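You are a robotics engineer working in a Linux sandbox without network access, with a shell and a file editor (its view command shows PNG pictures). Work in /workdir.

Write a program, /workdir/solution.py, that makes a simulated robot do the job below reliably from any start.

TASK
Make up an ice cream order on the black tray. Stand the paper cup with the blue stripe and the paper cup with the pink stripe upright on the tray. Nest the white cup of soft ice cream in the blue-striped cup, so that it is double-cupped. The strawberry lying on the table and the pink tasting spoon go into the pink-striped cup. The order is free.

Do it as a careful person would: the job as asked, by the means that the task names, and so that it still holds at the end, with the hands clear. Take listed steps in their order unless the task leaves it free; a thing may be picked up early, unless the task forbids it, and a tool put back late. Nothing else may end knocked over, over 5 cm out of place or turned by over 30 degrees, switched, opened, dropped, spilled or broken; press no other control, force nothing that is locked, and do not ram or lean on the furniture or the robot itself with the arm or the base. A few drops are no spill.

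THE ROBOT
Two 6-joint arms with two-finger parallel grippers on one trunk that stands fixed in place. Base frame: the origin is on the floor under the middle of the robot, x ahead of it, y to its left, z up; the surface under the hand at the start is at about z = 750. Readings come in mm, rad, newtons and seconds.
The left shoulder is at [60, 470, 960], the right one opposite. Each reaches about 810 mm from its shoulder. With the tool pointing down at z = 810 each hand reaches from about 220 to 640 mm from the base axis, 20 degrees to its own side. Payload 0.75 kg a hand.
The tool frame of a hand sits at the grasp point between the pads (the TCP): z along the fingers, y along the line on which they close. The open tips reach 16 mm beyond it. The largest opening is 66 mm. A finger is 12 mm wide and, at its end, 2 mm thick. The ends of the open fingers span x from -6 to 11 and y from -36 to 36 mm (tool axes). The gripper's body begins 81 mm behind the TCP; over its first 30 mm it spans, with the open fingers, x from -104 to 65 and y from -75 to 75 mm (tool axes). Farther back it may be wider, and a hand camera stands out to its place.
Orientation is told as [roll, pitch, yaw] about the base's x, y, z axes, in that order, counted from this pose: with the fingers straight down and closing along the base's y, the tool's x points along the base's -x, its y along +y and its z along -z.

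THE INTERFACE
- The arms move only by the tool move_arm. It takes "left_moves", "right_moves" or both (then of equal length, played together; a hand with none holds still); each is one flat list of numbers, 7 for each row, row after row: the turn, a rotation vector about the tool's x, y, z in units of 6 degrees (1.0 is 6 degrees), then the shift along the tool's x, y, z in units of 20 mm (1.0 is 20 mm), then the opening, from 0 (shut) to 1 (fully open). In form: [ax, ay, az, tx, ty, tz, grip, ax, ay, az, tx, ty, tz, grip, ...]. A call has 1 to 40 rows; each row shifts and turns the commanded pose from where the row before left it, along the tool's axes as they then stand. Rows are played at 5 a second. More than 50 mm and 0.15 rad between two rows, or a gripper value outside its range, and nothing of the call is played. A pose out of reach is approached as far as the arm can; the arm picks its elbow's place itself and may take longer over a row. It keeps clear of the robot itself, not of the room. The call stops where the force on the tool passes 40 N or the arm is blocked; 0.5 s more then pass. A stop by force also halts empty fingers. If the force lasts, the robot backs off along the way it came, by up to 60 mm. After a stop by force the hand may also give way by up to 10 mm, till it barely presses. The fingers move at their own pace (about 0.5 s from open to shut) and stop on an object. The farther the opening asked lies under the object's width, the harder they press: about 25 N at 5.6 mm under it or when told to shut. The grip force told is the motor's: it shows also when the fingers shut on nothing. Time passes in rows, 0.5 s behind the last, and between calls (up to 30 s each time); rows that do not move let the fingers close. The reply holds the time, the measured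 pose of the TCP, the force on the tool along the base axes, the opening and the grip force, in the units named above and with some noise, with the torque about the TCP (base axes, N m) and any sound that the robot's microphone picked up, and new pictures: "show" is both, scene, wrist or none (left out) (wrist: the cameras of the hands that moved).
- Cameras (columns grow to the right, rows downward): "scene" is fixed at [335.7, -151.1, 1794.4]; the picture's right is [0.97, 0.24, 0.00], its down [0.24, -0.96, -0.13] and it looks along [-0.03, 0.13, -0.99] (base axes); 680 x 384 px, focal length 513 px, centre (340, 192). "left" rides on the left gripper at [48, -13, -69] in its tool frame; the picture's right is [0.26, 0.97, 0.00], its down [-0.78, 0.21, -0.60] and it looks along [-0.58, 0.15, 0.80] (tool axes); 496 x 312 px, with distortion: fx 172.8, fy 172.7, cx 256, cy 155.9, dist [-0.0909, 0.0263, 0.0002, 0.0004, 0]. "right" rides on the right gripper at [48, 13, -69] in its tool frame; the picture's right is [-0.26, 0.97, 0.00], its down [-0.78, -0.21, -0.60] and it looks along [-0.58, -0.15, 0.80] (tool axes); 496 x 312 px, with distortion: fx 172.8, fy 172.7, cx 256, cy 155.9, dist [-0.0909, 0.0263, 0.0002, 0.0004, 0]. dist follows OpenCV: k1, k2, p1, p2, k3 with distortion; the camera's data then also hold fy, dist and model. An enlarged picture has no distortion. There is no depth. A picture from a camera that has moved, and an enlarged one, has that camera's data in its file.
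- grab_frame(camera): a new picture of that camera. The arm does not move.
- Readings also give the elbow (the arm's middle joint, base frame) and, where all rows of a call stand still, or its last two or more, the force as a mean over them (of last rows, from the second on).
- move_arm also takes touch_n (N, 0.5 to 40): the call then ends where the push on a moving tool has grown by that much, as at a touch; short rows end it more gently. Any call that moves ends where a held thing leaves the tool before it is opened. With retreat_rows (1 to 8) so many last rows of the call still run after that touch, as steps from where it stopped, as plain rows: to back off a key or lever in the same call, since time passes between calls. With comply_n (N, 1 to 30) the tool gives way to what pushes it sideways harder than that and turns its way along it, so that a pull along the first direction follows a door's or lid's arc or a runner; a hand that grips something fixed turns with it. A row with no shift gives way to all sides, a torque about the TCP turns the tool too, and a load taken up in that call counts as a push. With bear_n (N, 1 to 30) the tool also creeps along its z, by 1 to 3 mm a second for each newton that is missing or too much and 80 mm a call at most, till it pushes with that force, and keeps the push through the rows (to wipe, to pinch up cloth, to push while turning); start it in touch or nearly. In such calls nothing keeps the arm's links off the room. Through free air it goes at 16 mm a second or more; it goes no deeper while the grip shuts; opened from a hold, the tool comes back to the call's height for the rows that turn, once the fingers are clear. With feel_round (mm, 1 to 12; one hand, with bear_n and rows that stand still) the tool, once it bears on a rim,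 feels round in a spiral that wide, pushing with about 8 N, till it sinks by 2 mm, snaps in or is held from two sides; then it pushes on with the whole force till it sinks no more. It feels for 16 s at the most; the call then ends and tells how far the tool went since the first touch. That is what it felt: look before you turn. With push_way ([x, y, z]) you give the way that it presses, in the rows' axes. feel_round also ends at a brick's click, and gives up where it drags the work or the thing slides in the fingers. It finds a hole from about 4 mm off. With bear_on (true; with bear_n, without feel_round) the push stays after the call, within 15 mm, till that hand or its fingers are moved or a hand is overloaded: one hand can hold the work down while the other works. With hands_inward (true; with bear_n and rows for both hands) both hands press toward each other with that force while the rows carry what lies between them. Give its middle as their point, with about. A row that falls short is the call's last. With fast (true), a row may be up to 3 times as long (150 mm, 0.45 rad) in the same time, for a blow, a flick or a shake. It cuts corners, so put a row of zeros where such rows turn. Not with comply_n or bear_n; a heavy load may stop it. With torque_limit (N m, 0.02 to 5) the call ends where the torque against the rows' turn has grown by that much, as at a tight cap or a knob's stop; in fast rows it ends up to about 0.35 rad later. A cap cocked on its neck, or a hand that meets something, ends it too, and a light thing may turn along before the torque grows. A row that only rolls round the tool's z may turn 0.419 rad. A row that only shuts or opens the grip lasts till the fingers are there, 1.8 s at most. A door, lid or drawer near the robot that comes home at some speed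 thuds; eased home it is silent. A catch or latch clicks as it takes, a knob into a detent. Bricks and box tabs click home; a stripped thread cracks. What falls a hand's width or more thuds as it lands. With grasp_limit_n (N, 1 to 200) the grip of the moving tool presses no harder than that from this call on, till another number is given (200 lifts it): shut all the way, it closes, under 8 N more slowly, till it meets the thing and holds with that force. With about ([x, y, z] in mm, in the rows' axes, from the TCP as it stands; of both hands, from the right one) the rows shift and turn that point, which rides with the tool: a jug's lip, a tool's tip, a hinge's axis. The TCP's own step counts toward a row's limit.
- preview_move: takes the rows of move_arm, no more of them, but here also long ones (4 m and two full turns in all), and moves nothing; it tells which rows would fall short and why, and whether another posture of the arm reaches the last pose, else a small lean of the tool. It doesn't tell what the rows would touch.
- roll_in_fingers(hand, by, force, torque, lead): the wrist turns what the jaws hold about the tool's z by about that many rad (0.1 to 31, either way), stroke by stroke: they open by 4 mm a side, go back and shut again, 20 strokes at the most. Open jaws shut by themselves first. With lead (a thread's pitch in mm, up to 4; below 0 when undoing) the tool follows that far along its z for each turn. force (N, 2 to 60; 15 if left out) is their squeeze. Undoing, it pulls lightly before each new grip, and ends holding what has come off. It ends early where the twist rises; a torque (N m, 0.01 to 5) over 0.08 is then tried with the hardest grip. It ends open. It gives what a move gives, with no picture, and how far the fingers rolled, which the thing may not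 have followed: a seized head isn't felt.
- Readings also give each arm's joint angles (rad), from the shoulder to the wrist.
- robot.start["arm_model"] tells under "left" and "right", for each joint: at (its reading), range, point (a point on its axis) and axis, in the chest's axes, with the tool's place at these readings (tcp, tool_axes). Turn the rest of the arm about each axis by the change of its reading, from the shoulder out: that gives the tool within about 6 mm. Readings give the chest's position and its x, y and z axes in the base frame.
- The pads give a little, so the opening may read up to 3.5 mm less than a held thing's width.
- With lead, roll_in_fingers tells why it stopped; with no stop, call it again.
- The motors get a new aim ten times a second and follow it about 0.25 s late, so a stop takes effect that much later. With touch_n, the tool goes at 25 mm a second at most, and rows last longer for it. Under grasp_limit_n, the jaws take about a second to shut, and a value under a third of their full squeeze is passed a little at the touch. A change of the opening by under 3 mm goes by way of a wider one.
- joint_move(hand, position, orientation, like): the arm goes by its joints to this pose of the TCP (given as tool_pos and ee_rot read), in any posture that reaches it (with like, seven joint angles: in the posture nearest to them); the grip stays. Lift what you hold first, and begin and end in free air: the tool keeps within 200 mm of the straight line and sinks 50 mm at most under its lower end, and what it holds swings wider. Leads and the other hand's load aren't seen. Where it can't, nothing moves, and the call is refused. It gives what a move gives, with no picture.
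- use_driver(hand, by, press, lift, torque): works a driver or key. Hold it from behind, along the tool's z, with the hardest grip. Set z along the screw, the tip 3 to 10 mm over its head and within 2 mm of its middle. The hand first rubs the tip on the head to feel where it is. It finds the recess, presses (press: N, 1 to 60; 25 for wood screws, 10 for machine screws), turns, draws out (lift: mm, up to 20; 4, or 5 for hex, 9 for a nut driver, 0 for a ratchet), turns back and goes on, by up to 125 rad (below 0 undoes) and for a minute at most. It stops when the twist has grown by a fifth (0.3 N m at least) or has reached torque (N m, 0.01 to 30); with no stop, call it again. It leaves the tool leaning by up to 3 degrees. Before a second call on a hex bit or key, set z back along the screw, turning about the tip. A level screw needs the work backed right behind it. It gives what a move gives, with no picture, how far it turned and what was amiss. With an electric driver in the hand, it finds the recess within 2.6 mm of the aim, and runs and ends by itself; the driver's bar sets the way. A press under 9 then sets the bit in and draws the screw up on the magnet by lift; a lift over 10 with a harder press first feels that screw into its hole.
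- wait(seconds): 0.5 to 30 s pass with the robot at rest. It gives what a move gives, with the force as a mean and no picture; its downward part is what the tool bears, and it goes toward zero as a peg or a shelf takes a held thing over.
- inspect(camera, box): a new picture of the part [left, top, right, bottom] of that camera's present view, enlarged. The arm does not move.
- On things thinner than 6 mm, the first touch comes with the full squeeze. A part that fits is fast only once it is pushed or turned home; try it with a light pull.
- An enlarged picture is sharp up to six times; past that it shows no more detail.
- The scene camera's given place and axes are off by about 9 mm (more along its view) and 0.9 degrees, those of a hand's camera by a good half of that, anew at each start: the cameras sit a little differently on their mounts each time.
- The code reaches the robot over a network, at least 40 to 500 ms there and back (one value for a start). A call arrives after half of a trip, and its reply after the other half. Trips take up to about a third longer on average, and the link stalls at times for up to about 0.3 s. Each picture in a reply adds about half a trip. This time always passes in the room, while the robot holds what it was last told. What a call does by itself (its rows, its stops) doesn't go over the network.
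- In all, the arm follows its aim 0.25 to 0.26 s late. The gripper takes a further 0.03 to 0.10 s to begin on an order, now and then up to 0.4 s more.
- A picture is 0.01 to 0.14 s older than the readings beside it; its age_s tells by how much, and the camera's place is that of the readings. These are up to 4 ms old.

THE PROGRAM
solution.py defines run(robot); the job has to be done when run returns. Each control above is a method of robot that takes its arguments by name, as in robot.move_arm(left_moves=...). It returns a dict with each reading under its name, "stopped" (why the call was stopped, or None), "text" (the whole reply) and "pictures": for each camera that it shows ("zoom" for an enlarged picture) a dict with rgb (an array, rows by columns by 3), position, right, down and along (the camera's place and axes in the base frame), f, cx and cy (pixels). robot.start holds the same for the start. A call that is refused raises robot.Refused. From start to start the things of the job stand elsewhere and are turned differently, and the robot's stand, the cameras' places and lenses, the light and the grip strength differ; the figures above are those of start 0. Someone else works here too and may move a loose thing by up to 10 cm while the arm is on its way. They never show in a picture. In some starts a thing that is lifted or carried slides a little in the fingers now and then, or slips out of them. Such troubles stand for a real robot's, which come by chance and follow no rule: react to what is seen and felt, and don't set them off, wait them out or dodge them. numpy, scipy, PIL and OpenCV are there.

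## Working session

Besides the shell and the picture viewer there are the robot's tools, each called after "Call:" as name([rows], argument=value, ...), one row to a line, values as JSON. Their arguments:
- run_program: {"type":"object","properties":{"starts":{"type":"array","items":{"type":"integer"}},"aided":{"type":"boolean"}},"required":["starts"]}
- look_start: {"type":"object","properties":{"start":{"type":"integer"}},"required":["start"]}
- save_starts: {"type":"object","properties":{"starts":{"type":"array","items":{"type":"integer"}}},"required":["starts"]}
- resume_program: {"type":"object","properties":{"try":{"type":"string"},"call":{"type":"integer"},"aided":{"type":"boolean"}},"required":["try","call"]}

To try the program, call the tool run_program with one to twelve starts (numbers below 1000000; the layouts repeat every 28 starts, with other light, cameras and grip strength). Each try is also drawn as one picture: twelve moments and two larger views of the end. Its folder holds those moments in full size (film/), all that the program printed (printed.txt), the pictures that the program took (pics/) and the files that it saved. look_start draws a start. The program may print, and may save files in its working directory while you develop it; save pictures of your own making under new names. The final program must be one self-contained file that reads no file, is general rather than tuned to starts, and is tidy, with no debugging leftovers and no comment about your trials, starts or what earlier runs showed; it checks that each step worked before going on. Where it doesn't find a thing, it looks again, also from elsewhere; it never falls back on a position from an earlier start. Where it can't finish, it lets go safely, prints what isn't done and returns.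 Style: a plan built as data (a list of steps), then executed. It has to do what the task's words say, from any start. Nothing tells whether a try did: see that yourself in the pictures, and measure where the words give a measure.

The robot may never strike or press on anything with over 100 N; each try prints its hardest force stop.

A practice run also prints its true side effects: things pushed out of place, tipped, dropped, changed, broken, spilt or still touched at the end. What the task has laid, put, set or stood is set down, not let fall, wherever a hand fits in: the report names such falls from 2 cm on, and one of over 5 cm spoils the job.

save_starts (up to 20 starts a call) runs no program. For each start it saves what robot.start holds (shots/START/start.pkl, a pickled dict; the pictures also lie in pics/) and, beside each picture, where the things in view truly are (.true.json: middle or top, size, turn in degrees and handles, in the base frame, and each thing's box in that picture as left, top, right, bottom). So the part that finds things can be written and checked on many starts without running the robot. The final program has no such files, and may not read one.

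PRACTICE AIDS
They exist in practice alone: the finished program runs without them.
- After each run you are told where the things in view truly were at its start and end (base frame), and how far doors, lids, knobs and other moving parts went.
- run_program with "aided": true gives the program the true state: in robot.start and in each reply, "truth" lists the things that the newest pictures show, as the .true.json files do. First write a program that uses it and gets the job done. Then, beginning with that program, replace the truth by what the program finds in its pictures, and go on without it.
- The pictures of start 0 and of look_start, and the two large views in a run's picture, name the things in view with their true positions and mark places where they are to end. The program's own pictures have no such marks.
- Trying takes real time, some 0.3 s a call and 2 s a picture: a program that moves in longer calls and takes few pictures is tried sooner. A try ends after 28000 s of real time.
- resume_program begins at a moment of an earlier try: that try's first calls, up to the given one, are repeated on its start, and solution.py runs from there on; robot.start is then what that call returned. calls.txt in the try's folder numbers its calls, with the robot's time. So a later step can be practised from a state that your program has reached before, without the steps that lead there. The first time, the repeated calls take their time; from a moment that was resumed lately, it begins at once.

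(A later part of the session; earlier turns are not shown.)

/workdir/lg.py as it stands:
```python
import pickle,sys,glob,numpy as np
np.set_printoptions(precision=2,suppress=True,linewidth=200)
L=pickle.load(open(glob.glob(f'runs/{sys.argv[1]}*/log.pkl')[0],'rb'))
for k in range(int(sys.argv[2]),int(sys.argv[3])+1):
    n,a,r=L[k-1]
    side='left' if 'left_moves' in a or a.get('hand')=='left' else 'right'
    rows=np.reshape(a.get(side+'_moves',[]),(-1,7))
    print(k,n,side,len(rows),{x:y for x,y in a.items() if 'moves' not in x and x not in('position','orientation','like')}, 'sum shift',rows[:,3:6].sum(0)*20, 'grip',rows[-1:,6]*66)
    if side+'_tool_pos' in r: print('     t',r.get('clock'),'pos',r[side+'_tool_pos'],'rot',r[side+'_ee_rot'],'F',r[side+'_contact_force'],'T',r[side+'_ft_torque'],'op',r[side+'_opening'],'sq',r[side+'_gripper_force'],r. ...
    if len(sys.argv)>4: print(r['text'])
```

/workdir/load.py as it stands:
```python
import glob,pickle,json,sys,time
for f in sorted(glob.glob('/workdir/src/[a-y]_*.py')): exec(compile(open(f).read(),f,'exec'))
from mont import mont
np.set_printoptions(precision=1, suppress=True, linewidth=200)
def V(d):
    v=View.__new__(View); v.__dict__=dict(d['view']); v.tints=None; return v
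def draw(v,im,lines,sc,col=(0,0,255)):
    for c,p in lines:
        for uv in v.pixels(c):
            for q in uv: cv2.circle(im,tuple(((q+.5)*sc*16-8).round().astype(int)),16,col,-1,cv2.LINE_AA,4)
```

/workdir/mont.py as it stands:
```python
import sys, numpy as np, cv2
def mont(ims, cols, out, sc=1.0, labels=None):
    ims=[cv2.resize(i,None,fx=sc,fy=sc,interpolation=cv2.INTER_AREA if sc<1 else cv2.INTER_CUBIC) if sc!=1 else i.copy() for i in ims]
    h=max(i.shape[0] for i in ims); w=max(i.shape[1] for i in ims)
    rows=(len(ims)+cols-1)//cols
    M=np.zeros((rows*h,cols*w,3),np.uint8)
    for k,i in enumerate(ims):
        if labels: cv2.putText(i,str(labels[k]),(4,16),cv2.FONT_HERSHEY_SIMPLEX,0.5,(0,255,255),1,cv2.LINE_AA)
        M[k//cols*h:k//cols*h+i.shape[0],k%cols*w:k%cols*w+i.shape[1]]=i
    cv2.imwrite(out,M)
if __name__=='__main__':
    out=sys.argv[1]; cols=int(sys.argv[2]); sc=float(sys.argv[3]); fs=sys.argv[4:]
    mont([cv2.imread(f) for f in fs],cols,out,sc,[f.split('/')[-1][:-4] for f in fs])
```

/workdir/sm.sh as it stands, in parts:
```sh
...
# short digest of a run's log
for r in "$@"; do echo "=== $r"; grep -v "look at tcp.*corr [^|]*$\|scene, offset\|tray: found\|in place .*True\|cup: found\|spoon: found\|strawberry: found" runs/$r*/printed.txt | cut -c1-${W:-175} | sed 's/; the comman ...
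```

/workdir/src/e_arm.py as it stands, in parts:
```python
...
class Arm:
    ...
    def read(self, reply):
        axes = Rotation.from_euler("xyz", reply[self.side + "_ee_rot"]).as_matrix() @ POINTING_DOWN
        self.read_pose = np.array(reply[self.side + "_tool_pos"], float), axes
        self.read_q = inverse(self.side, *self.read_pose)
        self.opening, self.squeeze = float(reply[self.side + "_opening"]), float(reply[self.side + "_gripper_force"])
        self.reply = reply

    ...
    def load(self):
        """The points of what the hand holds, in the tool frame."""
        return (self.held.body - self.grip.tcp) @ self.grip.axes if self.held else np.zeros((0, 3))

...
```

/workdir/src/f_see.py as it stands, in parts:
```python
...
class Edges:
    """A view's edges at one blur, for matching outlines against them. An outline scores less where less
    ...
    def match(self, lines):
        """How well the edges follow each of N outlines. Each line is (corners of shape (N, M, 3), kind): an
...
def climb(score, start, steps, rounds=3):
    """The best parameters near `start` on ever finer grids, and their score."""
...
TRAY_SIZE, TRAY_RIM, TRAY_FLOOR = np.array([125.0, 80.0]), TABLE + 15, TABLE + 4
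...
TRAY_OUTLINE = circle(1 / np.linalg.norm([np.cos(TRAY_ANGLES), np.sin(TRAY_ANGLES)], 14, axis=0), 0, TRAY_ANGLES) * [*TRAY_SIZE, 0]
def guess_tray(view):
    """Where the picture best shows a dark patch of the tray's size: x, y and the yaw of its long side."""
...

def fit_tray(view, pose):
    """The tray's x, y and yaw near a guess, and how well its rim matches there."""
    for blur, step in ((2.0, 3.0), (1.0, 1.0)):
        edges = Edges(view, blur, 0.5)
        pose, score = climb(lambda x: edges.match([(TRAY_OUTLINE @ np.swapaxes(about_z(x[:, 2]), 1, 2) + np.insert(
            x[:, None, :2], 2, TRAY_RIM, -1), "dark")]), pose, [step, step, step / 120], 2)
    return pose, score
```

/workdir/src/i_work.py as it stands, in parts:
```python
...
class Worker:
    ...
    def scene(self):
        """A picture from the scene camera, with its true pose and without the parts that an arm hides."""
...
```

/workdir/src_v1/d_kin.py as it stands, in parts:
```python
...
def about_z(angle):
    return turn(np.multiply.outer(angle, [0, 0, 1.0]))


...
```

```bash
cd /workdir && python3 lg.py 017_start119 40 62 2>&1 | cut -c1-230; echo; python3 lg.py 017_start119 119 126 2>&1 | cut -c1-260; python3 lg.py 017_start119 59 59 1 | cut -c1-400
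```

```text
40 move_arm right 9 {} sum shift [80.89  2.9  82.93] grip [66.]
     t 124.1 pos [424.5, -168.8, 819.2] rot [0.093, -1.0, 1.929] F [4.3, -1.0, 5.3] T [0.04, 0.25, 0.29] op 66.0 sq 0.2 None
41 move_arm right 1 {'show': 'wrist'} sum shift [-7.11 -5.09 -9.53] grip [66.]
     t 125.2 pos [424.8, -168.8, 819.4] rot [0.092, -0.998, 1.932] F [-10.7, -2.4, 0.8] T [-0.07, -0.26, -0.33] op 66.0 sq 0.1 None
42 move_arm right 6 {} sum shift [-35.38   4.23  40.32] grip [66.]
     t 128.0 pos [400.2, -126.0, 818.9] rot [0.108, -0.998, 1.915] F [8.1, 2.2, -8.1] T [-0.18, -0.33, -0.09] op 66.0 sq 0.1 None
43 move_arm right 1 {} sum shift [-1.45  0.13  1.43] grip [66.]
     t 129.1 pos [398.7, -123.3, 820.1] rot [0.107, -1.003, 1.917] F [12.8, 5.2, -7.5] T [-0.06, 0.04, 0.13] op 66.0 sq 0.1 None
44 move_arm right 6 {'grasp_limit_n': 12} sum shift [7.41 0.25 2.25] grip [57.]
     t 131.2 pos [398.3, -123.0, 820.5] rot [0.105, -1.002, 1.922] F [-9.1, -3.7, 0.1] T [-0.01, -0.19, -0.23] op 63.4 sq 9.6 None
45 move_arm right 4 {} sum shift [-31.53   3.83 -22.59] grip [57.]
     t 132.9 pos [396.9, -124.4, 846.3] rot [0.12, -0.995, 1.91] F [14.5, 7.5, -11.3] T [-0.04, -0.23, -0.31] op 63.6 sq 10.0 None
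46 grab_frame right 0 {'camera': 'right'} sum shift [0. 0. 0.] grip []
47 grab_frame right 0 {'camera': 'scene'} sum shift [0. 0. 0.] grip []
48 move_arm right 11 {} sum shift [-12.94 -50.53 -20.04] grip [57.]
     t 138.1 pos [451.9, -124.7, 865.7] rot [0.15, -0.983, 1.365] F [16.8, 5.1, -10.3] T [0.08, 0.08, 0.34] op 63.6 sq 10.2 None
49 move_arm right 1 {'show': 'wrist'} sum shift [ 9.95 -1.56  6.15] grip [57.]
     t 139.2 pos [451.6, -124.8, 865.5] rot [0.147, -0.983, 1.369] F [-4.8, -3.2, -1.3] T [0.2, 0.11, 0.12] op 63.6 sq 9.9 None
50 move_arm right 17 {} sum shift [-41.2  -81.7    4.45] grip [57.]
     t 144.4 pos [541.6, -114.3, 900.8] rot [0.185, -0.979, 1.004] F [3.3, 1.2, 3.6] T [0.12, 0.16, 0.27] op 63.6 sq 9.7 None
51 move_arm right 1 {} sum shift [-16.74  -2.12 -13.65] grip [57.]
     t 145.5 pos [542.1, -117.2, 896.0] rot [0.187, -0.967, 0.986] F [17.7, 8.8, -9.2] T [0.22, 0.2, 0.21] op 63.6 sq 9.8 None
52 move_arm right 1 {} sum shift [-9.45  2.79 -5.83] grip [57.]
     t 146.6 pos [541.3, -117.1, 907.4] rot [0.18, -0.983, 0.993] F [18.2, 9.9, -7.8] T [-0.23, -0.15, -0.26] op 63.6 sq 9.5 None
53 move_arm right 1 {'show': 'wrist'} sum shift [ 9.91 -1.05 10.02] grip [57.]
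     t 147.6 pos [541.1, -117.1, 907.6] rot [0.176, -0.983, 0.997] F [-8.7, -5.3, -2.7] T [0.12, 0.07, 0.09] op 63.6 sq 10.4 None
54 grab_frame right 0 {'camera': 'right'} sum shift [0. 0. 0.] grip []
55 move_arm right 7 {} sum shift [ 66.35 -11.82  35.96] grip [57.]
     t 151.2 pos [542.7, -121.1, 846.6] rot [0.169, -0.977, 0.995] F [-7.4, -2.4, 5.6] T [-0.08, -0.15, 0.01] op 63.6 sq 9.8 None
56 move_arm right 1 {} sum shift [-7.1  -1.26 -0.  ] grip [57.]
     t 152.2 pos [545.6, -120.0, 846.1] rot [0.154, -0.977, 1.014] F [-16.0, -7.0, 3.4] T [0.13, 0.1, 0.0] op 63.6 sq 10.0 None
57 move_arm right 1 {} sum shift [-16.36   1.76 -10.8 ] grip [57.]
     t 153.3 pos [546.1, -119.4, 847.1] rot [0.145, -0.986, 1.023] F [13.4, 6.6, -7.8] T [-0.34, -0.12, -0.24] op 63.6 sq 9.4 None
58 move_arm right 1 {} sum shift [ 0.62  1.4  -1.97] grip [57.]
     t 154.4 pos [543.8, -120.5, 846.9] rot [0.152, -0.977, 1.019] F [16.2, 7.2, -11.4] T [0.05, -0.04, -0.09] op 63.6 sq 9.5 None
59 move_arm right 5 {} sum shift [ 7.69 -0.38  8.27] grip [66.]
     t 156.3 pos [543.9, -120.4, 847.5] rot [0.148, -0.979, 1.023] F [-1.1, -2.1, 0.0] T [0.02, 0.03, 0.19] op 63.6 sq 9.1 None
60 move_arm right 5 {} sum shift [ 12.69  -3.8  -50.07] grip [66.]
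     t 158.2 pos [528.7, -165.1, 854.0] rot [0.152, -0.984, 1.012] F [16.0, 6.7, -9.1] T [-0.32, -0.11, -0.22] op 66.0 sq 0.0 None
61 move_arm right 17 {} sum shift [-73.82  33.9  -49.84] grip [66.]
     t 162.6 pos [509.9, -150.5, 942.3] rot [0.089, -0.511, 1.108] F [-0.8, -1.1, -9.8] T [0.16, -0.3, -0.16] op 66.0 sq 0.1 None
62 move_arm right 1 {'show': 'wrist'} sum shift [ 7.55 -1.31 11.15] grip [66.]
     t 163.7 pos [509.7, -149.6, 942.7] rot [0.091, -0.513, 1.106] F [-5.9, -2.1, -2.1] T [-0.09, -0.01, 0.01] op 66.0 sq 0.1 None

119 move_arm left 13 {} sum shift [72.35 30.71 77.63] grip [66.]
     t 296.6 pos [501.1, 256.1, 803.0] rot [-0.061, -0.965, -1.474] F [-9.3, 2.7, 5.7] T [-0.24, 0.17, -0.32] op 65.9 sq 0.1 None
120 move_arm left 1 {'show': 'wrist'} sum shift [-4.39  0.82 -4.62] grip [66.]
     t 297.7 pos [501.8, 256.1, 803.0] rot [-0.054, -0.965, -1.478] F [3.2, 0.3, -1.0] T [-0.38, 0.16, -0.16] op 65.9 sq 0.0 None
121 move_arm left 6 {} sum shift [-23.35  -3.83  43.46] grip [66.]
     t 300.4 pos [499.8, 209.2, 803.7] rot [-0.073, -0.967, -1.455] F [-14.0, 5.2, 6.9] T [-0.17, 0.08, -0.41] op 65.9 sq 0.1 None
122 move_arm left 7 {'grasp_limit_n': 7} sum shift [-4.55 -0.31 -5.22] grip [56.7]
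     t 302.9 pos [500.2, 208.9, 803.8] rot [-0.073, -0.967, -1.455] F [-3.4, -0.2, -0.2] T [0.04, -0.08, 0.18] op 58.0 sq 4.2 stopped in row 7 (left hand): the held thing left the tool; the commanded pose is now the measured one
123 joint_move left 0 {'hand': 'left'} sum shift [0. 0. 0.] grip []
     t 304.5 pos [499.7, 209.1, 803.6] rot [-0.073, -0.963, -1.459] F [-0.7, -0.2, 0.2] T [0.23, -0.15, 0.12] op 59.0 sq 4.2 None
124 move_arm left 4 {} sum shift [-32.79  -3.69 -22.27] grip [58.8]
     t 306.8 pos [495.6, 209.8, 835.1] rot [-0.098, -0.962, -1.443] F [12.5, -3.0, -3.4] T [0.34, -0.23, 0.22] op 61.2 sq 3.9 None
125 grab_frame right 0 {'camera': 'left'} sum shift [0. 0. 0.] grip []
126 grab_frame right 0 {'camera': 'left'} sum shift [0. 0. 0.] grip []
59 move_arm right 5 {} sum shift [ 7.69 -0.38  8.27] grip [66.]
     t 156.3 pos [543.9, -120.4, 847.5] rot [0.148, -0.979, 1.023] F [-1.1, -2.1, 0.0] T [0.02, 0.03, 0.19] op 63.6 sq 9.1 None
clock: 156.3
left_tool_pos: [296.2, 496.2, 1056.3]
left_ee_rot: [-0.012, -0.031, -0.241]
left_contact_force: [-1.5, -0.3, 0.3]
left_mean force: [-0.24, -0.03, -0.16]
left_ft_torque: [-0.02, -0.03, 0.03]
left_opening: 65.8
left_gripper_force: 0.1
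left_joint angles: [-0.131, -0.417, 0.0, 1.997, 0.023, 1.539, -0.372]
left_elbow: [-6.5, 461.9, 1257.6]
right_tool_pos: [543.9, -120.4, 847.5]
right_ee_rot: [0.148, -0.979, 1.023]
right_contact_force: [-1.1, -2.1, 0.0]
right_mean force: [-1.39, -1.7, -1.29]
right_ft_torque: [0.02, 0.03, 0.19]
right_opening: 63.6
right_gripper_force: 9.1
right_joint angles: [0.429, 0.695, 0.0, 1.583, 1.515, 0.621, -1.897]
right_elbow: [274.8, -370.7, 1152.8]
right joints allow a turn about the tool's z of: [4.887, -1.047]
chest position: [0.1, -0.0, 959.9]
chest axes: [[1.0, 0.0, 0.0], [0.0, 1.0, 0.0], [0.0, 0.0, 1.0]]
```

```bash
cd /workdir && cat > solution.py <<'E'
def run(robot):
    def go(w, n=1, **k):
        r = robot.move_arm(right_moves=[0,0,0,0,0,0,w/66]*n, **k)
        print(w, n, k, 't', r['clock'], 'op', r['right_opening'], 'sq', r['right_gripper_force'], r['stopped'])
    print(robot.start['right_opening'], robot.start['right_gripper_force'])
    for _ in range(5): go(66)
    go(57, 6, grasp_limit_n=12); go(57)
    for _ in range(3): go(66, grasp_limit_n=200)
    go(57, 6, grasp_limit_n=12); go(57)
    go(66, 5); go(66)
    go(57, 6, grasp_limit_n=12); go(57)
    go(66, 5, grasp_limit_n=200); go(66)
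    go(50, 6, grasp_limit_n=12); go(50)
    go(66, 5); go(66)
    go(59, 6, grasp_limit_n=200); go(59)
    go(66, 5); go(66)
E
```

```text
(no output)
```

Call:
resume_program(try="017_start119", call=58, aided=true)

```text
start 119: the program ran to its end; ended at 188 s after 26 calls; force stops 0; side effects: none; picture: runs/018_start119/film.png
truly, at the start (base frame, mm): blue striped paper cup middle [273.0, -148.0, 786.0], turned -89.0 degrees; serving tray middle [626.0, -100.0, 758.0], turned -90.0 degrees; small white ice cream cup middle [384.0, -116.0, 804.0], turned -75.0 degrees; pink striped paper cup middle [495.0, 199.0, 786.0], turned -133.0 degrees; strawberry middle [663.0, 150.0, 765.0], turned 78.0 degrees; tasting spoon middle [351.0, 2.0, 752.0], turned -84.0 degrees; marker pen middle [550.0, -320.0, 759.0], turned -85.0 degrees
truly, at the end (base frame, mm): blue striped paper cup middle [536.0, -102.0, 790.0], turned -133.0 degrees; serving tray middle [626.0, -100.0, 758.0], turned -90.0 degrees; small white ice cream cup middle [536.0, -102.0, 831.0], turned -132.0 degrees; pink striped paper cup middle [495.0, 199.0, 786.0], turned -133.0 degrees; strawberry middle [663.0, 150.0, 765.0], turned 78.0 degrees; tasting spoon middle [351.0, 2.0, 752.0], turned -84.0 degrees; marker pen middle [550.0, -320.0, 759.0], turned -85.0 degrees; data lead plug middle [628.0, -365.0, 753.0], turned -165.0 degrees; paper cup middle [555.0, 540.0, 786.0], turned -40.0 degrees; paper cup middle [560.0, 640.0, 786.0], turned -90.0 degrees
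truly, parts that move: kitchen scale tare button slides from 0 (shut) to 2 (open) mm: -0 at the start, -0 to -0 on the way, -0 at the end
63.1 9.9
66 1 {} t 152.1 op 65.8 sq 0.0 None
66 1 {} t 153.1 op 65.8 sq 0.2 None
66 1 {} t 154.2 op 65.8 sq 0.1 None
66 1 {} t 155.3 op 65.8 sq 0.0 None
66 1 {} t 156.3 op 65.8 sq 0.0 None
57 6 {'grasp_limit_n': 12} t 158.6 op 63.3 sq 9.7 None
57 1 {} t 159.6 op 63.3 sq 9.8 None
66 1 {'grasp_limit_n': 200} t 160.7 op 63.3 sq 9.5 None
66 1 {'grasp_limit_n': 200} t 161.9 op 63.3 sq 9.3 None
66 1 {'grasp_limit_n': 200} t 163.1 op 63.3 sq 9.2 None
57 6 {'grasp_limit_n': 12} t 165.1 op 63.3 sq 10.0 None
57 1 {} t 166.2 op 63.3 sq 9.6 None
66 5 {} t 168.1 op 63.3 sq 9.8 None
66 1 {} t 169.2 op 63.3 sq 9.4 None
57 6 {'grasp_limit_n': 12} t 171.3 op 63.3 sq 9.8 None
57 1 {} t 172.3 op 63.3 sq 10.4 None
66 5 {'grasp_limit_n': 200} t 174.2 op 63.3 sq 10.3 None
66 1 {} t 175.3 op 63.3 sq 9.2 None
50 6 {'grasp_limit_n': 12} t 177.3 op 63.3 sq 9.8 None
50 1 {} t 178.5 op 63.3 sq 9.4 None
66 5 {} t 180.3 op 63.3 sq 9.7 None
66 1 {} t 181.4 op 63.3 sq 9.9 None
59 6 {'grasp_limit_n': 200} t 183.7 op 61.0 sq 11.7 None
59 1 {} t 184.8 op 61.0 sq 11.2 None
66 5 {} t 186.8 op 66.0 sq 0.0 None
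66 1 {} t 187.9 op 66.0 sq 0.2 None
```

```bash
cd /workdir && cat > solution.py <<'E'
import numpy as np
def run(robot):
    def go(w, n=1, d=(0,0,0), **k):
        r = robot.move_arm(left_moves=[0,0,0,*(np.array(d)/20/n),w/66]*n, **k)
        t = [x for x in r.get('truth', []) if 'pink' in x['name']]
        print(w, n, d, k, 't', r['clock'], 'op', r['left_opening'], 'sq', r['left_gripper_force'], r['left_tool_pos'], (r['stopped'] or '')[:60], t and (t[0]['centre'], t[0]['tilt']))
        return r
    print(robot.start['left_opening'], robot.start['left_gripper_force'])
    go(66, 2, (-4.55, -0.31, -5.22))
    up = np.array([-32.79, -3.69, -22.27])
    go(56.7, 7, grasp_limit_n=7); go(56.7); go(56.7)
    go(56.7, 4, up); go(56.7, show='wrist'); go(56.7, 4, -up); go(56.7)
    go(66, 3)
    go(56.7, 5, grasp_limit_n=200); go(56.7); go(56.7)
    go(56.7, 4, up); go(56.7, show='wrist'); go(56.7, 4, -up); go(56.7)
    go(66, 3)
    go(56.7, 5); go(56.7); go(56.2); go(56.2); go(55.7, 3); go(55.7, 3); go(57.5, 3); go(57.5, 3)
    go(66, 3, show='wrist')
E
```

```text
(no output)
```

Call:
resume_program(try="017_start119", call=121, aided=true)

```text
start 119: the program ran to its end; ended at 334 s after 26 calls; force stops 0; side effects: none; picture: runs/019_start119/film.png
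truly, at the start (base frame, mm): blue striped paper cup middle [273.0, -148.0, 786.0], turned -89.0 degrees; serving tray middle [626.0, -100.0, 758.0], turned -90.0 degrees; small white ice cream cup middle [384.0, -116.0, 804.0], turned -75.0 degrees; pink striped paper cup middle [495.0, 199.0, 786.0], turned -133.0 degrees; strawberry middle [663.0, 150.0, 765.0], turned 78.0 degrees; tasting spoon middle [351.0, 2.0, 752.0], turned -84.0 degrees; marker pen middle [550.0, -320.0, 759.0], turned -85.0 degrees
truly, at the end (base frame, mm): blue striped paper cup middle [535.0, -102.0, 790.0], turned -134.0 degrees; serving tray middle [626.0, -100.0, 758.0], turned -90.0 degrees; small white ice cream cup middle [535.0, -102.0, 834.0], turned -134.0 degrees; pink striped paper cup middle [496.0, 195.0, 786.0], turned -126.0 degrees; strawberry middle [495.0, 190.0, 767.0], turned 3.0 degrees; tasting spoon middle [485.0, 189.0, 800.0], turned 75.0 degrees; tasting spoon middle [671.0, 403.0, 752.0], turned -89.0 degrees; tasting spoon middle [707.0, 395.0, 752.0], turned -85.0 degrees; sundae bowl middle [340.0, -670.0, 773.0], turned -90.0 degrees; paper cup middle [555.0, 540.0, 786.0], turned -40.0 degrees; green striped paper cup middle [665.0, 540.0, 786.0], turned 160.0 degrees; sundae bowl middle [340.0, -805.0, 773.0], turned -90.0 degrees; kitchen scale tare button middle [514.0, -745.0, 769.0], slid to -0.0 (shut 0.0, open 2.0); marker pen middle [550.0, -320.0, 759.0], turned -85.0 degrees
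truly, parts that move: kitchen scale tare button slides from 0 (shut) to 2 (open) mm: -0 at the start, -0 to -0 on the way, -0 at the end
0, 0, 0) {'grasp_limit_n': 7} t 297.3 op 57.5 sq 5.1 [499.2, 209.3, 803.2]  ([495.0, 197.0, 786.0], 0)
56.7 1 (0, 0, 0) {} t 298.4 op 57.0 sq 4.9 [499.3, 209.3, 803.3]  ([495.0, 197.0, 786.0], 0)
56.7 1 (0, 0, 0) {} t 299.5 op 57.1 sq 4.3 [499.4, 209.3, 803.4]  ([496.0, 197.0, 786.0], 0)
56.7 4 [-32.79  -3.69 -22.27] {} t 301.2 op 57.0 sq 3.6 [498.5, 210.4, 832.2]  ([495.0, 198.0, 815.0], 1)
56.7 1 (0, 0, 0) {'show': 'wrist'} t 302.2 op 56.9 sq 3.2 [498.2, 210.4, 832.5]  ([495.0, 198.0, 815.0], 1)
56.7 4 [32.79  3.69 22.27] {} t 304.2 op 56.9 sq 3.0 [497.6, 209.5, 809.9]  ([494.0, 197.0, 793.0], 1)
56.7 1 (0, 0, 0) {} t 305.3 op 56.9 sq 2.9 [497.8, 209.4, 809.7]  ([494.0, 197.0, 792.0], 1)
66 3 (0, 0, 0) {} t 307.0 op 66.0 sq 0.0 [499.0, 209.6, 809.9]  ([495.0, 197.0, 786.0], 0)
56.7 5 (0, 0, 0) {'grasp_limit_n': 200} t 309.6 op 58.1 sq 8.7 [499.2, 209.2, 809.8]  ([495.0, 197.0, 786.0], 0)
56.7 1 (0, 0, 0) {} t 310.7 op 58.0 sq 7.8 [499.3, 209.2, 809.9]  ([495.0, 197.0, 786.0], 0)
56.7 1 (0, 0, 0) {} t 311.9 op 57.5 sq 7.2 [499.5, 209.1, 809.9]  ([496.0, 197.0, 786.0], 0)
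56.7 4 [-32.79  -3.69 -22.27] {} t 313.6 op 57.5 sq 6.6 [497.9, 209.5, 832.9]  ([494.0, 198.0, 809.0], 0)
56.7 1 (0, 0, 0) {'show': 'wrist'} t 315.2 op 57.8 sq 3.9 [496.5, 209.8, 833.3]  ([493.0, 198.0, 809.0], 1)
56.7 4 [32.79  3.69 22.27] {} t 317.1 op 57.8 sq 3.6 [497.4, 208.5, 811.3]  ([494.0, 196.0, 787.0], 1)
56.7 1 (0, 0, 0) {} t 318.2 op 57.8 sq 4.1 [498.0, 208.5, 810.9]  ([494.0, 196.0, 787.0], 1)
66 3 (0, 0, 0) {} t 319.9 op 65.6 sq 0.1 [498.9, 208.0, 811.0]  ([495.0, 196.0, 786.0], 0)
56.7 5 (0, 0, 0) {} t 321.9 op 58.4 sq 4.7 [499.2, 207.9, 811.1]  ([495.0, 196.0, 786.0], 0)
56.7 1 (0, 0, 0) {} t 323.0 op 58.2 sq 4.0 [499.3, 207.8, 811.1]  ([496.0, 196.0, 786.0], 0)
56.2 1 (0, 0, 0) {} t 324.3 op 57.2 sq 8.0 [499.5, 208.0, 811.2]  ([496.0, 196.0, 786.0], 0)
56.2 1 (0, 0, 0) {} t 325.3 op 57.1 sq 7.6 [499.6, 207.9, 811.2]  ([496.0, 196.0, 786.0], 0)
55.7 3 (0, 0, 0) {} t 326.8 op 57.1 sq 6.4 [499.7, 207.8, 811.2]  ([496.0, 196.0, 786.0], 0)
55.7 3 (0, 0, 0) {} t 328.3 op 56.8 sq 7.4 [499.9, 207.8, 811.2]  ([496.0, 196.0, 786.0], 0)
57.5 3 (0, 0, 0) {} t 330.2 op 60.7 sq 0.1 [500.0, 207.7, 811.2]  ([496.0, 195.0, 786.0], 0)
57.5 3 (0, 0, 0) {} t 332.6 op 60.0 sq 7.8 [499.8, 207.7, 810.6] stopped in row 3 (left hand): the held thing left the tool;  ([496.0, 195.0, 786.0], 0)
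66 3 (0, 0, 0) {'show': 'wrist'} t 334.0 op 65.9 sq 0.1 [500.1, 207.5, 811.0]  ([496.0, 195.0, 786.0], 0)
```

```bash
cd /workdir && for r in 017_start113 017_start119; do echo == $r; grep -n "!!\|STEP\|holds\|fingers\|Trying" runs/$r/printed.txt | cut -c1-170 | sed 's/; the commanded pose is now.*//'; done
```

```text
== 017_start113
14:STEP right blue cup -> tray [ 65. -20.   0.] (call 11, t 29.6)
15:    c12 fingers 66: opening 66.1 squeeze 0.0 tcp [ 304.5 -252.8  964.4] tilt 1 stretch 383
20:    c20 fingers 57: opening 57.1 squeeze 1.6 tcp [310.7 -61.8 802.4] tilt 55 stretch 504
21:  [7 c22] holds blue cup: True refit [ 0.  0. -1.] turn 0 op 57.1 sq 2.0 tcp [310.  -63.4 833.2] model-true [2.4 3.  0.1] tilt 0 vs 0
27:   !! call 24 move_arm stopped in row 16 (right hand): the held thing left the tool
28:  [9 c26] holds blue cup: True refit [0. 0. 0.] turn 0 op 56.9 sq 1.2 tcp [476.6 -72.2 832.2] model-true [ 2.5  2.4 -0.9] tilt 1 vs 0
32:  [11 c31] holds blue cup: True refit [ 0.  0. -1.] turn 0 op 56.9 sq 1.7 tcp [653.8 -80.  833.1] model-true [ 4.5  1.8 -1. ] tilt 0 vs 0
33:    c36 fingers 66: opening 65.6 squeeze 0.1 tcp [654.  -80.8 806.6] tilt 55 stretch 549
36:STEP right white cup -> blue cup [ 0.  0. 26.] (call 39, t 93.6)
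37:    c40 fingers 66: opening 65.6 squeeze 0.1 tcp [ 615.7 -116.4  868.8] tilt 55 stretch 498
42:    c47 fingers 57: opening 62.2 squeeze 10.0 tcp [ 359.6 -245.   809.8] tilt 55 stretch 410
43:  [15 c49] holds white cup: True refit [0. 0. 0.] turn 0 op 62.4 sq 10.3 tcp [ 357.6 -246.1  839.3] model-true [ 2.7  2.7 -2.2] tilt 0 vs 1
53:  [19 c57] holds white cup: True refit [0. 0. 0.] turn 0 op 62.4 sq 10.4 tcp [650.7 -80.5 893.2] model-true [ 2.3  1.3 -1.5] tilt 1 vs 1
55:    c62 fingers 66: opening 66.0 squeeze 0.3 tcp [653.2 -79.3 840.6] tilt 55 stretch 548
58:STEP left spoon -> pink cup [ 0.  0. 26.] (call 65, t 140.6)
59:    c67 fingers 26: opening 26.0 squeeze 0.0 tcp [ 300.1  500.  1051.5] tilt 1 stretch 370
70:  [23 c82] holds spoon: True refit [0. 0. 0.] turn 0 op 7.9 sq 22.7 tcp [388.4 179.6 803.2] model-true [ 3.1 -0.5  2.1] tilt 1 vs 0
82:  [29 c92] holds spoon: True refit [0. 0. 0.] turn 0 op 7.9 sq 22.2 tcp [401.8 259.2 922.9] model-true [ 5.3  3.4 -0.5] tilt 67 vs 67
83:    c94 fingers 21: opening 21.0 squeeze 0.1 tcp [401.1 259.3 842.5] tilt 55 stretch 492
86:STEP left strawberry -> pink cup [ 0.  0. 26.] (call 97, t 208.4)
87:    c98 fingers 46: opening 45.5 squeeze 0.0 tcp [488.8 304.3 894.3] tilt 27 stretch 488
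93:    c108 fingers 0: opening 30.8 squeeze 4.9 tcp [682.1 209.3 772.6] tilt 35 stretch 555
94:  [33 c110] holds strawberry: True refit [0. 0. 0.] turn 0 op 30.8 sq 5.3 tcp [684.  208.5 803.7] model-true [ 3.6  1.8 -2.4] tilt 1 vs 0
101:  [37 c116] holds strawberry: True refit [0. 0. 0.] turn 0 op 30.8 sq 5.5 tcp [424.5 274.2 874.5] model-true [ 1.8  2.5 -3. ] tilt 35 vs 36
102:    c121 fingers 36: opening 35.8 squeeze 0.1 tcp [426.2 271.8 825.9] tilt 0 stretch 414
105:STEP left pink cup -> tray [-65.  20.   0.] (call 124, t 253.1)
106:    c125 fingers 66: opening 65.9 squeeze 0.1 tcp [442.2 280.3 881.7] tilt 0 stretch 435
111:   !! call 132 move_arm stopped in row 7 (left hand): the held thing left the tool
112:    c133 fingers 57: opening 56.4 squeeze 2.2 tcp [419.7 261.9 803.6] tilt 55 stretch 470
113:  [41 c135] holds pink cup: True refit [0. 0. 1.] turn 0 op 56.3 sq 1.5 tcp [419.3 262.  833.2] model-true [3.4 3.3 0.1] tilt 0 vs 0
118:  [44 c139] holds pink cup: True refit [ 0.  0. -2.] turn 0 op 56.3 sq 1.5 tcp [519.5 -37.  834.7] model-true [2.3 2.6 0.6] tilt 2 vs 0
119:    c142 fingers 66: opening 65.8 squeeze 0.1 tcp [519.9 -37.1 804.9] tilt 55 stretch 530
== 017_start119
16:STEP right blue cup -> tray [-65.   0.   0.] (call 13, t 42.0)
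17:    c14 fingers 66: opening 66.3 squeeze 0.0 tcp [ 210.  -238.6  909.6] tilt 4 stretch 307
22:   !! call 20 move_arm stopped in row 7 (right hand): the held thing left the tool
23:   !! call 21 joint_move stopped (right hand): the held thing left the tool
24:    c21 fingers 56: opening 56.2 squeeze 1.9 tcp [ 282.9 -147.6  801.1] tilt 45 stretch 322
25:  [8 c23] holds blue cup: True refit [ 0.  0. -2.] turn 0 op 56.2 sq 1.6 tcp [ 281.4 -148.4  831.9] model-true [ 7.1  6.9 -0.1] tilt 0 vs 0
34:  [11 c28] holds blue cup: True refit [0. 0. 0.] turn 0 op 56.2 sq 1.6 tcp [ 544.8 -101.5  831. ] model-true [ 8.   3.8 -1.9] tilt 0 vs 0
35:    c33 fingers 66: opening 66.0 squeeze 0.1 tcp [ 543.4 -102.4  804.7] tilt 45 stretch 486
38:STEP right white cup -> blue cup [ 0.  0. 26.] (call 36, t 112.3)
39:    c37 fingers 66: opening 66.0 squeeze 0.0 tcp [ 511.9 -136.2  864.6] tilt 44 stretch 449
44:    c44 fingers 57: opening 63.4 squeeze 9.6 tcp [ 394.  -116.2  811.7] tilt 55 stretch 462
45:  [15 c46] holds white cup: True refit [0. 0. 0.] turn 0 op 63.6 sq 10.0 tcp [ 393.1 -117.7  837.2] model-true [5.6 6.  0.6] tilt 1 vs 1
54:  [19 c54] holds white cup: True refit [0. 0. 0.] turn 0 op 63.6 sq 10.4 tcp [ 537.3 -102.4  900.7] model-true [6.3 7.  0.2] tilt 0 vs 0
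55:    c59 fingers 66: opening 63.6 squeeze 9.1 tcp [ 538.9 -104.9  840.9] tilt 55 stretch 467
58:STEP left spoon -> pink cup [ 0.  0. 26.] (call 62, t 163.7)
59:    c64 fingers 26: opening 26.0 squeeze 0.0 tcp [ 300.8  499.5 1056.9] tilt 1 stretch 377
70:  [23 c78] holds spoon: True refit [0. 0. 0.] turn 0 op 8.0 sq 18.2 tcp [354.2  40.5 800.1] model-true [ 6.  -2.7  2.3] tilt 1 vs 1
82:  [29 c88] holds spoon: True refit [0. 0. 0.] turn 0 op 8.0 sq 18.2 tcp [515.8 216.9 924.5] model-true [ 4.7 -1.3 -1.5] tilt 66 vs 67
83:    c90 fingers 21: opening 21.1 squeeze 0.0 tcp [516.5 217.5 846.5] tilt 42 stretch 510
86:STEP left strawberry -> pink cup [ 0.  0. 26.] (call 93, t 239.0)
87:    c94 fingers 46: opening 45.9 squeeze 0.1 tcp [445.5 176.3 892.6] tilt 21 stretch 496
92:    c100 fingers 0: opening 32.0 squeeze 3.7 tcp [667.4 161.2 776.6] tilt 36 stretch 582
94:  [33 c103] holds strawberry: True refit [0. 0. 0.] turn 0 op 32.0 sq 3.6 tcp [666.8 161.2 811. ] model-true [7.9 8.4 1.1] tilt 1 vs 0
101:  [37 c109] holds strawberry: True refit [0. 0. 0.] turn 0 op 32.0 sq 4.2 tcp [501.1 201.  875.3] model-true [12.   2.9  2.9] tilt 36 vs 36
102:    c112 fingers 37: opening 37.1 squeeze 0.0 tcp [499.1 199.4 823.9] tilt 0 stretch 516
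105:STEP left pink cup -> table [360.   0.   0.] (call 115, t 284.7)
106:    c116 fingers 66: opening 65.9 squeeze 0.0 tcp [482.4 181.2 869.7] tilt 0 stretch 517
111:   !! call 122 move_arm stopped in row 7 (left hand): the held thing left the tool
112:    c123 fingers 57: opening 59.0 squeeze 4.2 tcp [502.3 207.1 801.7] tilt 55 stretch 450
113:  [41 c125] holds pink cup: False refit [0. 0. 0.] turn 0 op 61.2 sq 3.9 tcp [498.4 208.  833.1] model-true [ 4.1  6.2 28. ] tilt 6 vs 1
114:Trying again: the pink cup isn't in the left hand.
115:  [42 c126] holds pink cup: False refit [0. 0. 0.] turn 0 op 61.2 sq 3.9 tcp [498.4 208.  833.1] model-true [ 4.1  6.2 28. ] tilt 6 vs 1
116:    c127 fingers 77: opening 65.9 squeeze 0.9 tcp [498.  208.1 833.3] tilt 55 stretch 446
135:STEP left pink cup -> table [360.   0.   0.] (call 142, t 356.6)
136:    c144 fingers 66: opening 65.7 squeeze 0.1 tcp [ 295.9  499.  1045.6] tilt 0 stretch 368
141:    c151 fingers 56: opening 56.2 squeeze 1.9 tcp [508.6 207.4 801.4] tilt 45 stretch 484
142:  [52 c153] holds pink cup: True refit [ 0.  0. -2.] turn 0 op 56.2 sq 1.3 tcp [507.2 208.4 832.3] model-true [7.  1.8 0.4] tilt 0 vs 0
144:   !! call 155 move_arm stopped in row 7 (left hand): the held thing left the tool
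145:  [54 c157] holds pink cup: True refit [0. 0. 0.] turn 0 op 56.2 sq 1.3 tcp [484.2 178.5 832. ] model-true [5.7 3.  0. ] tilt 0 vs 0
147:  [55 c159] holds pink cup: True refit [0. 0. 0.] turn 0 op 56.2 sq 1.1 tcp [363.6   5.4 830.4] model-true [ 6.2  2.5 -0.6] tilt 0 vs 0
148:    c161 fingers 66: opening 66.3 squeeze 0.0 tcp [362.9   7.1 802. ] tilt 45 stretch 504
151:STEP right pink cup -> tray [ 65. -20.   0.] (call 164, t 416.0)
152:    c166 fingers 66: opening 66.0 squeeze 0.1 tcp [ 301.3 -496.5 1056.3] tilt 1 stretch 382
157:    c175 fingers 57: opening 56.7 squeeze 1.5 tcp [363.3  -1.8 803.3] tilt 55 stretch 446
158:   !! call 176 move_arm stopped in row 1 (right hand): the held thing left the tool
159:  [59 c178] holds pink cup: True refit [ 0.   0.  -0.5] turn 0 op 56.5 sq 1.4 tcp [363.9  -2.2 803.2] model-true [6.1 8.6 0.7] tilt 0 vs 1
160:  [60 c180] holds pink cup: True refit [0. 0. 0.] turn 0 op 56.5 sq 1.4 tcp [360.1  -3.5 833.7] model-true [6.5 8.2 0.1] tilt 1 vs 1
166:  [63 c186] holds pink cup: True refit [0.  0.  1.5] turn 0 op 56.4 sq 1.4 tcp [ 669.8 -124.7  834. ] model-true [ 9.3  7.1 -0.1] tilt 3 vs 0
168:    c191 fingers 66: opening 65.6 squeeze 0.3 tcp [ 670.7 -125.2  808.1] tilt 55 stretch 563
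```

```bash
cd /workdir && python3 - <<'E'
import re
p='src/f_see.py'; s=open(p).read()
old=s[s.index('def fit_tray'):]
new='''def fit_tray(view, pose):
    """The tray's x, y and yaw near a guess, and how well its rim matches there. A stripe of the cloth looks
    much like a rim, so the fit begins at several places."""
    def rim_match(blur):
        edges = Edges(view, blur, 0.5)
        return lambda x: edges.match([(TRAY_OUTLINE @ np.swapaxes(about_z(x[:, 2]), 1, 2)
                                       + np.insert(x[:, None, :2], 2, TRAY_RIM, -1), "dark")])

    coarse, fine = rim_match(2.0), rim_match(1.0)
    starts = [climb(coarse, pose + [x, y, 0], [3, 3, 0.025], 2)[0] for x in (0, -20, 20) for y in (0, -20, 20)]
    return max((climb(fine, start, [1, 1, 0.008], 2) for start in starts), key=lambda fit: fit[1])
'''
open(p,'w').write(s.replace(old,new))
E
python3 - <<'E'
import pickle
S=pickle.load(open('/workdir/w/scene.pkl','rb')); print(type(S), len(S)); 
x=S[0] if isinstance(S,list) else list(S.values())[0]
print(type(x), x.keys() if hasattr(x,'keys') else [type(a) for a in x])
E
sed -n 1,60p mock2.py; ls *.py
```

```text
<class 'list'> 28
<class 'dict'> dict_keys(['name', 'view', 'truth', 'ok', 'phase'])
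# dry run of the worker with perfect perception and an ideal arm
from mock import *
class Fake(Arm):
    def jump(s,tcp,axes): s.read_q=s.joints(tcp,axes); s.command=1
    def follow(s,path,learn=True):
        s.read_q=path[-1]; LOG['rows']+=len(path)
        tcp,axes=forward(s.side,path)
        if s.held:
            low=carried(s.load(),tcp,axes)[...,2].min(-1)-TABLE
            LOG['h'].append(int(low.max())); LOG['rows_held']+=len(path)
        LOG['stretch']=max(LOG['stretch'],int(stretch(path).max()))
    def settle(s,*a): pass
    def fingers(s,width,rows=3,**k):
        s.width=min(width,66); s.opening=s.width if not k else {'spoon':8,'strawberry':31}.get(LOG['thing'].name,58); s.squeeze=5*bool(k)
    def pinch_up(s,*a): pass
    def holds(s): return True
    def look(s,o): LOG['looks']+=1; return None
for c in (Cup,IceCream,Loose,Spoon,Tray): c.sight=lambda *a:True
Worker.scene=lambda s:None; Worker.in_place=lambda *a:True
_v=vantage
def vantage2(world,arm,thing,tcp,axes,slant,d):
    p=_v(world,arm,thing,tcp,axes,slant,d)
    if p is None: LOG['v'].append('NONE'); return p
    cam=p.tcp+p.axes@arm.mount[0]-thing.marks().mean(0)
    LOG['v'].append(f"{thing.name[:3]} d{np.linalg.norm(cam):.0f} s{np.degrees(np.arccos(cam[2]/np.linalg.norm(cam))):.0f} m{np.linalg.norm(p.tcp-tcp):.0f} a{np.degrees(angle_between(p.axes,axes)):.0f} v{share_shown(arm,thing.marks(),p.tcp[None],p.axes)[0]:.2f}")
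    return p
import load
load.vantage=vantage2
for i in map(int,sys.argv[1:]):
    w=true_world(layout(i)); r=Rb(i); W=Worker(r); W.arms={s:Fake(r,s) for s in SIGN}; W.world=w; W.take_turn(None)
    plan=build_plan(w,W.arms,jobs_left(w))
    for st in plan:
        LOG=dict(rows=0,rows_held=0,h=[],v=[],looks=0,stretch=0,thing=w[st.thing]); t=time.time()
        try: W.carry_out(st)
        except Trouble as e: print('   TROUBLE',e); W.arms[st.side].held=None
        print(i,st.side[0],st.thing[:5],f'{time.time()-t:.1f}s',LOG['rows'],LOG['rows_held'],LOG['h'],LOG['stretch'],' | '.join(LOG['v']),flush=True)
data.py
dev.py
ex1.py
ex2.py
ex3.py
ex4.py
ex5.py
ex6.py
ex7.py
ex8.py
exlib.py
fing.py
fing2.py
fric.py
lg.py
lib0.py
load.py
logged.py
mock.py
mock2.py
mont.py
plot.py
reg.py
show.py
solution.py
state.py
t.py
t2.py
```

```bash
cd /workdir && cat > tray_t.py <<'E'
from load import *
S=pickle.load(open('w/scene.pkl','rb'))
for r in sorted(glob.glob('runs/*/views.pkl')):
    S+= [dict(d,name=r[5:-10]+' '+d['name']) for d in pickle.load(open(r,'rb')) if 'scene' in d['name']]
for d in S:
    v=V(d); t=[x for x in d['truth'] if x['name']=='serving tray']
    if not t: continue
    t=t[0]; t0=time.time(); p,s=fit_tray(v,guess_tray(v))
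    e=p[:2]-t['centre'][:2]; ye=(np.degrees(p[2])-t['yaw']+90+90)%180-90
    if np.linalg.norm(e)>9 or abs(ye)>2 or s<0.65: print(d['name'],e,round(ye,1),round(float(s),2),round(time.time()-t0,1))
print(len(S))
E
python3 tray_t.py
```

```text
scene 2 [-14.  -8.] 0.0 0.9 0.4
scene 5 [8.8 2. ] 1.6 0.9 0.3
scene 9 [-1.2 13. ] -0.1 0.89 0.4
scene 11 [ -54.8 -233.4] -90.0 0.52 0.4
scene 14 [-355.   -84.8] 74.3 0.34 0.3
scene 22 [-14.2   0.2] 0.7 0.76 0.3
scene 23 [-5.8 -7.4] -1.3 0.82 0.4
scene 24 [ 5.4 -0.6] -0.4 0.61 0.5
scene 25 [-346.2  476.2] 2.9 0.44 0.4
scene 27 [4.  0.8] 1.6 0.58 0.3
017_start119 9 c24 scene [7.6 5.8] -0.4 0.85 0.4
017_start119 62 c185 scene [-409.4 -133.2] -89.9 0.3 0.3
69
```

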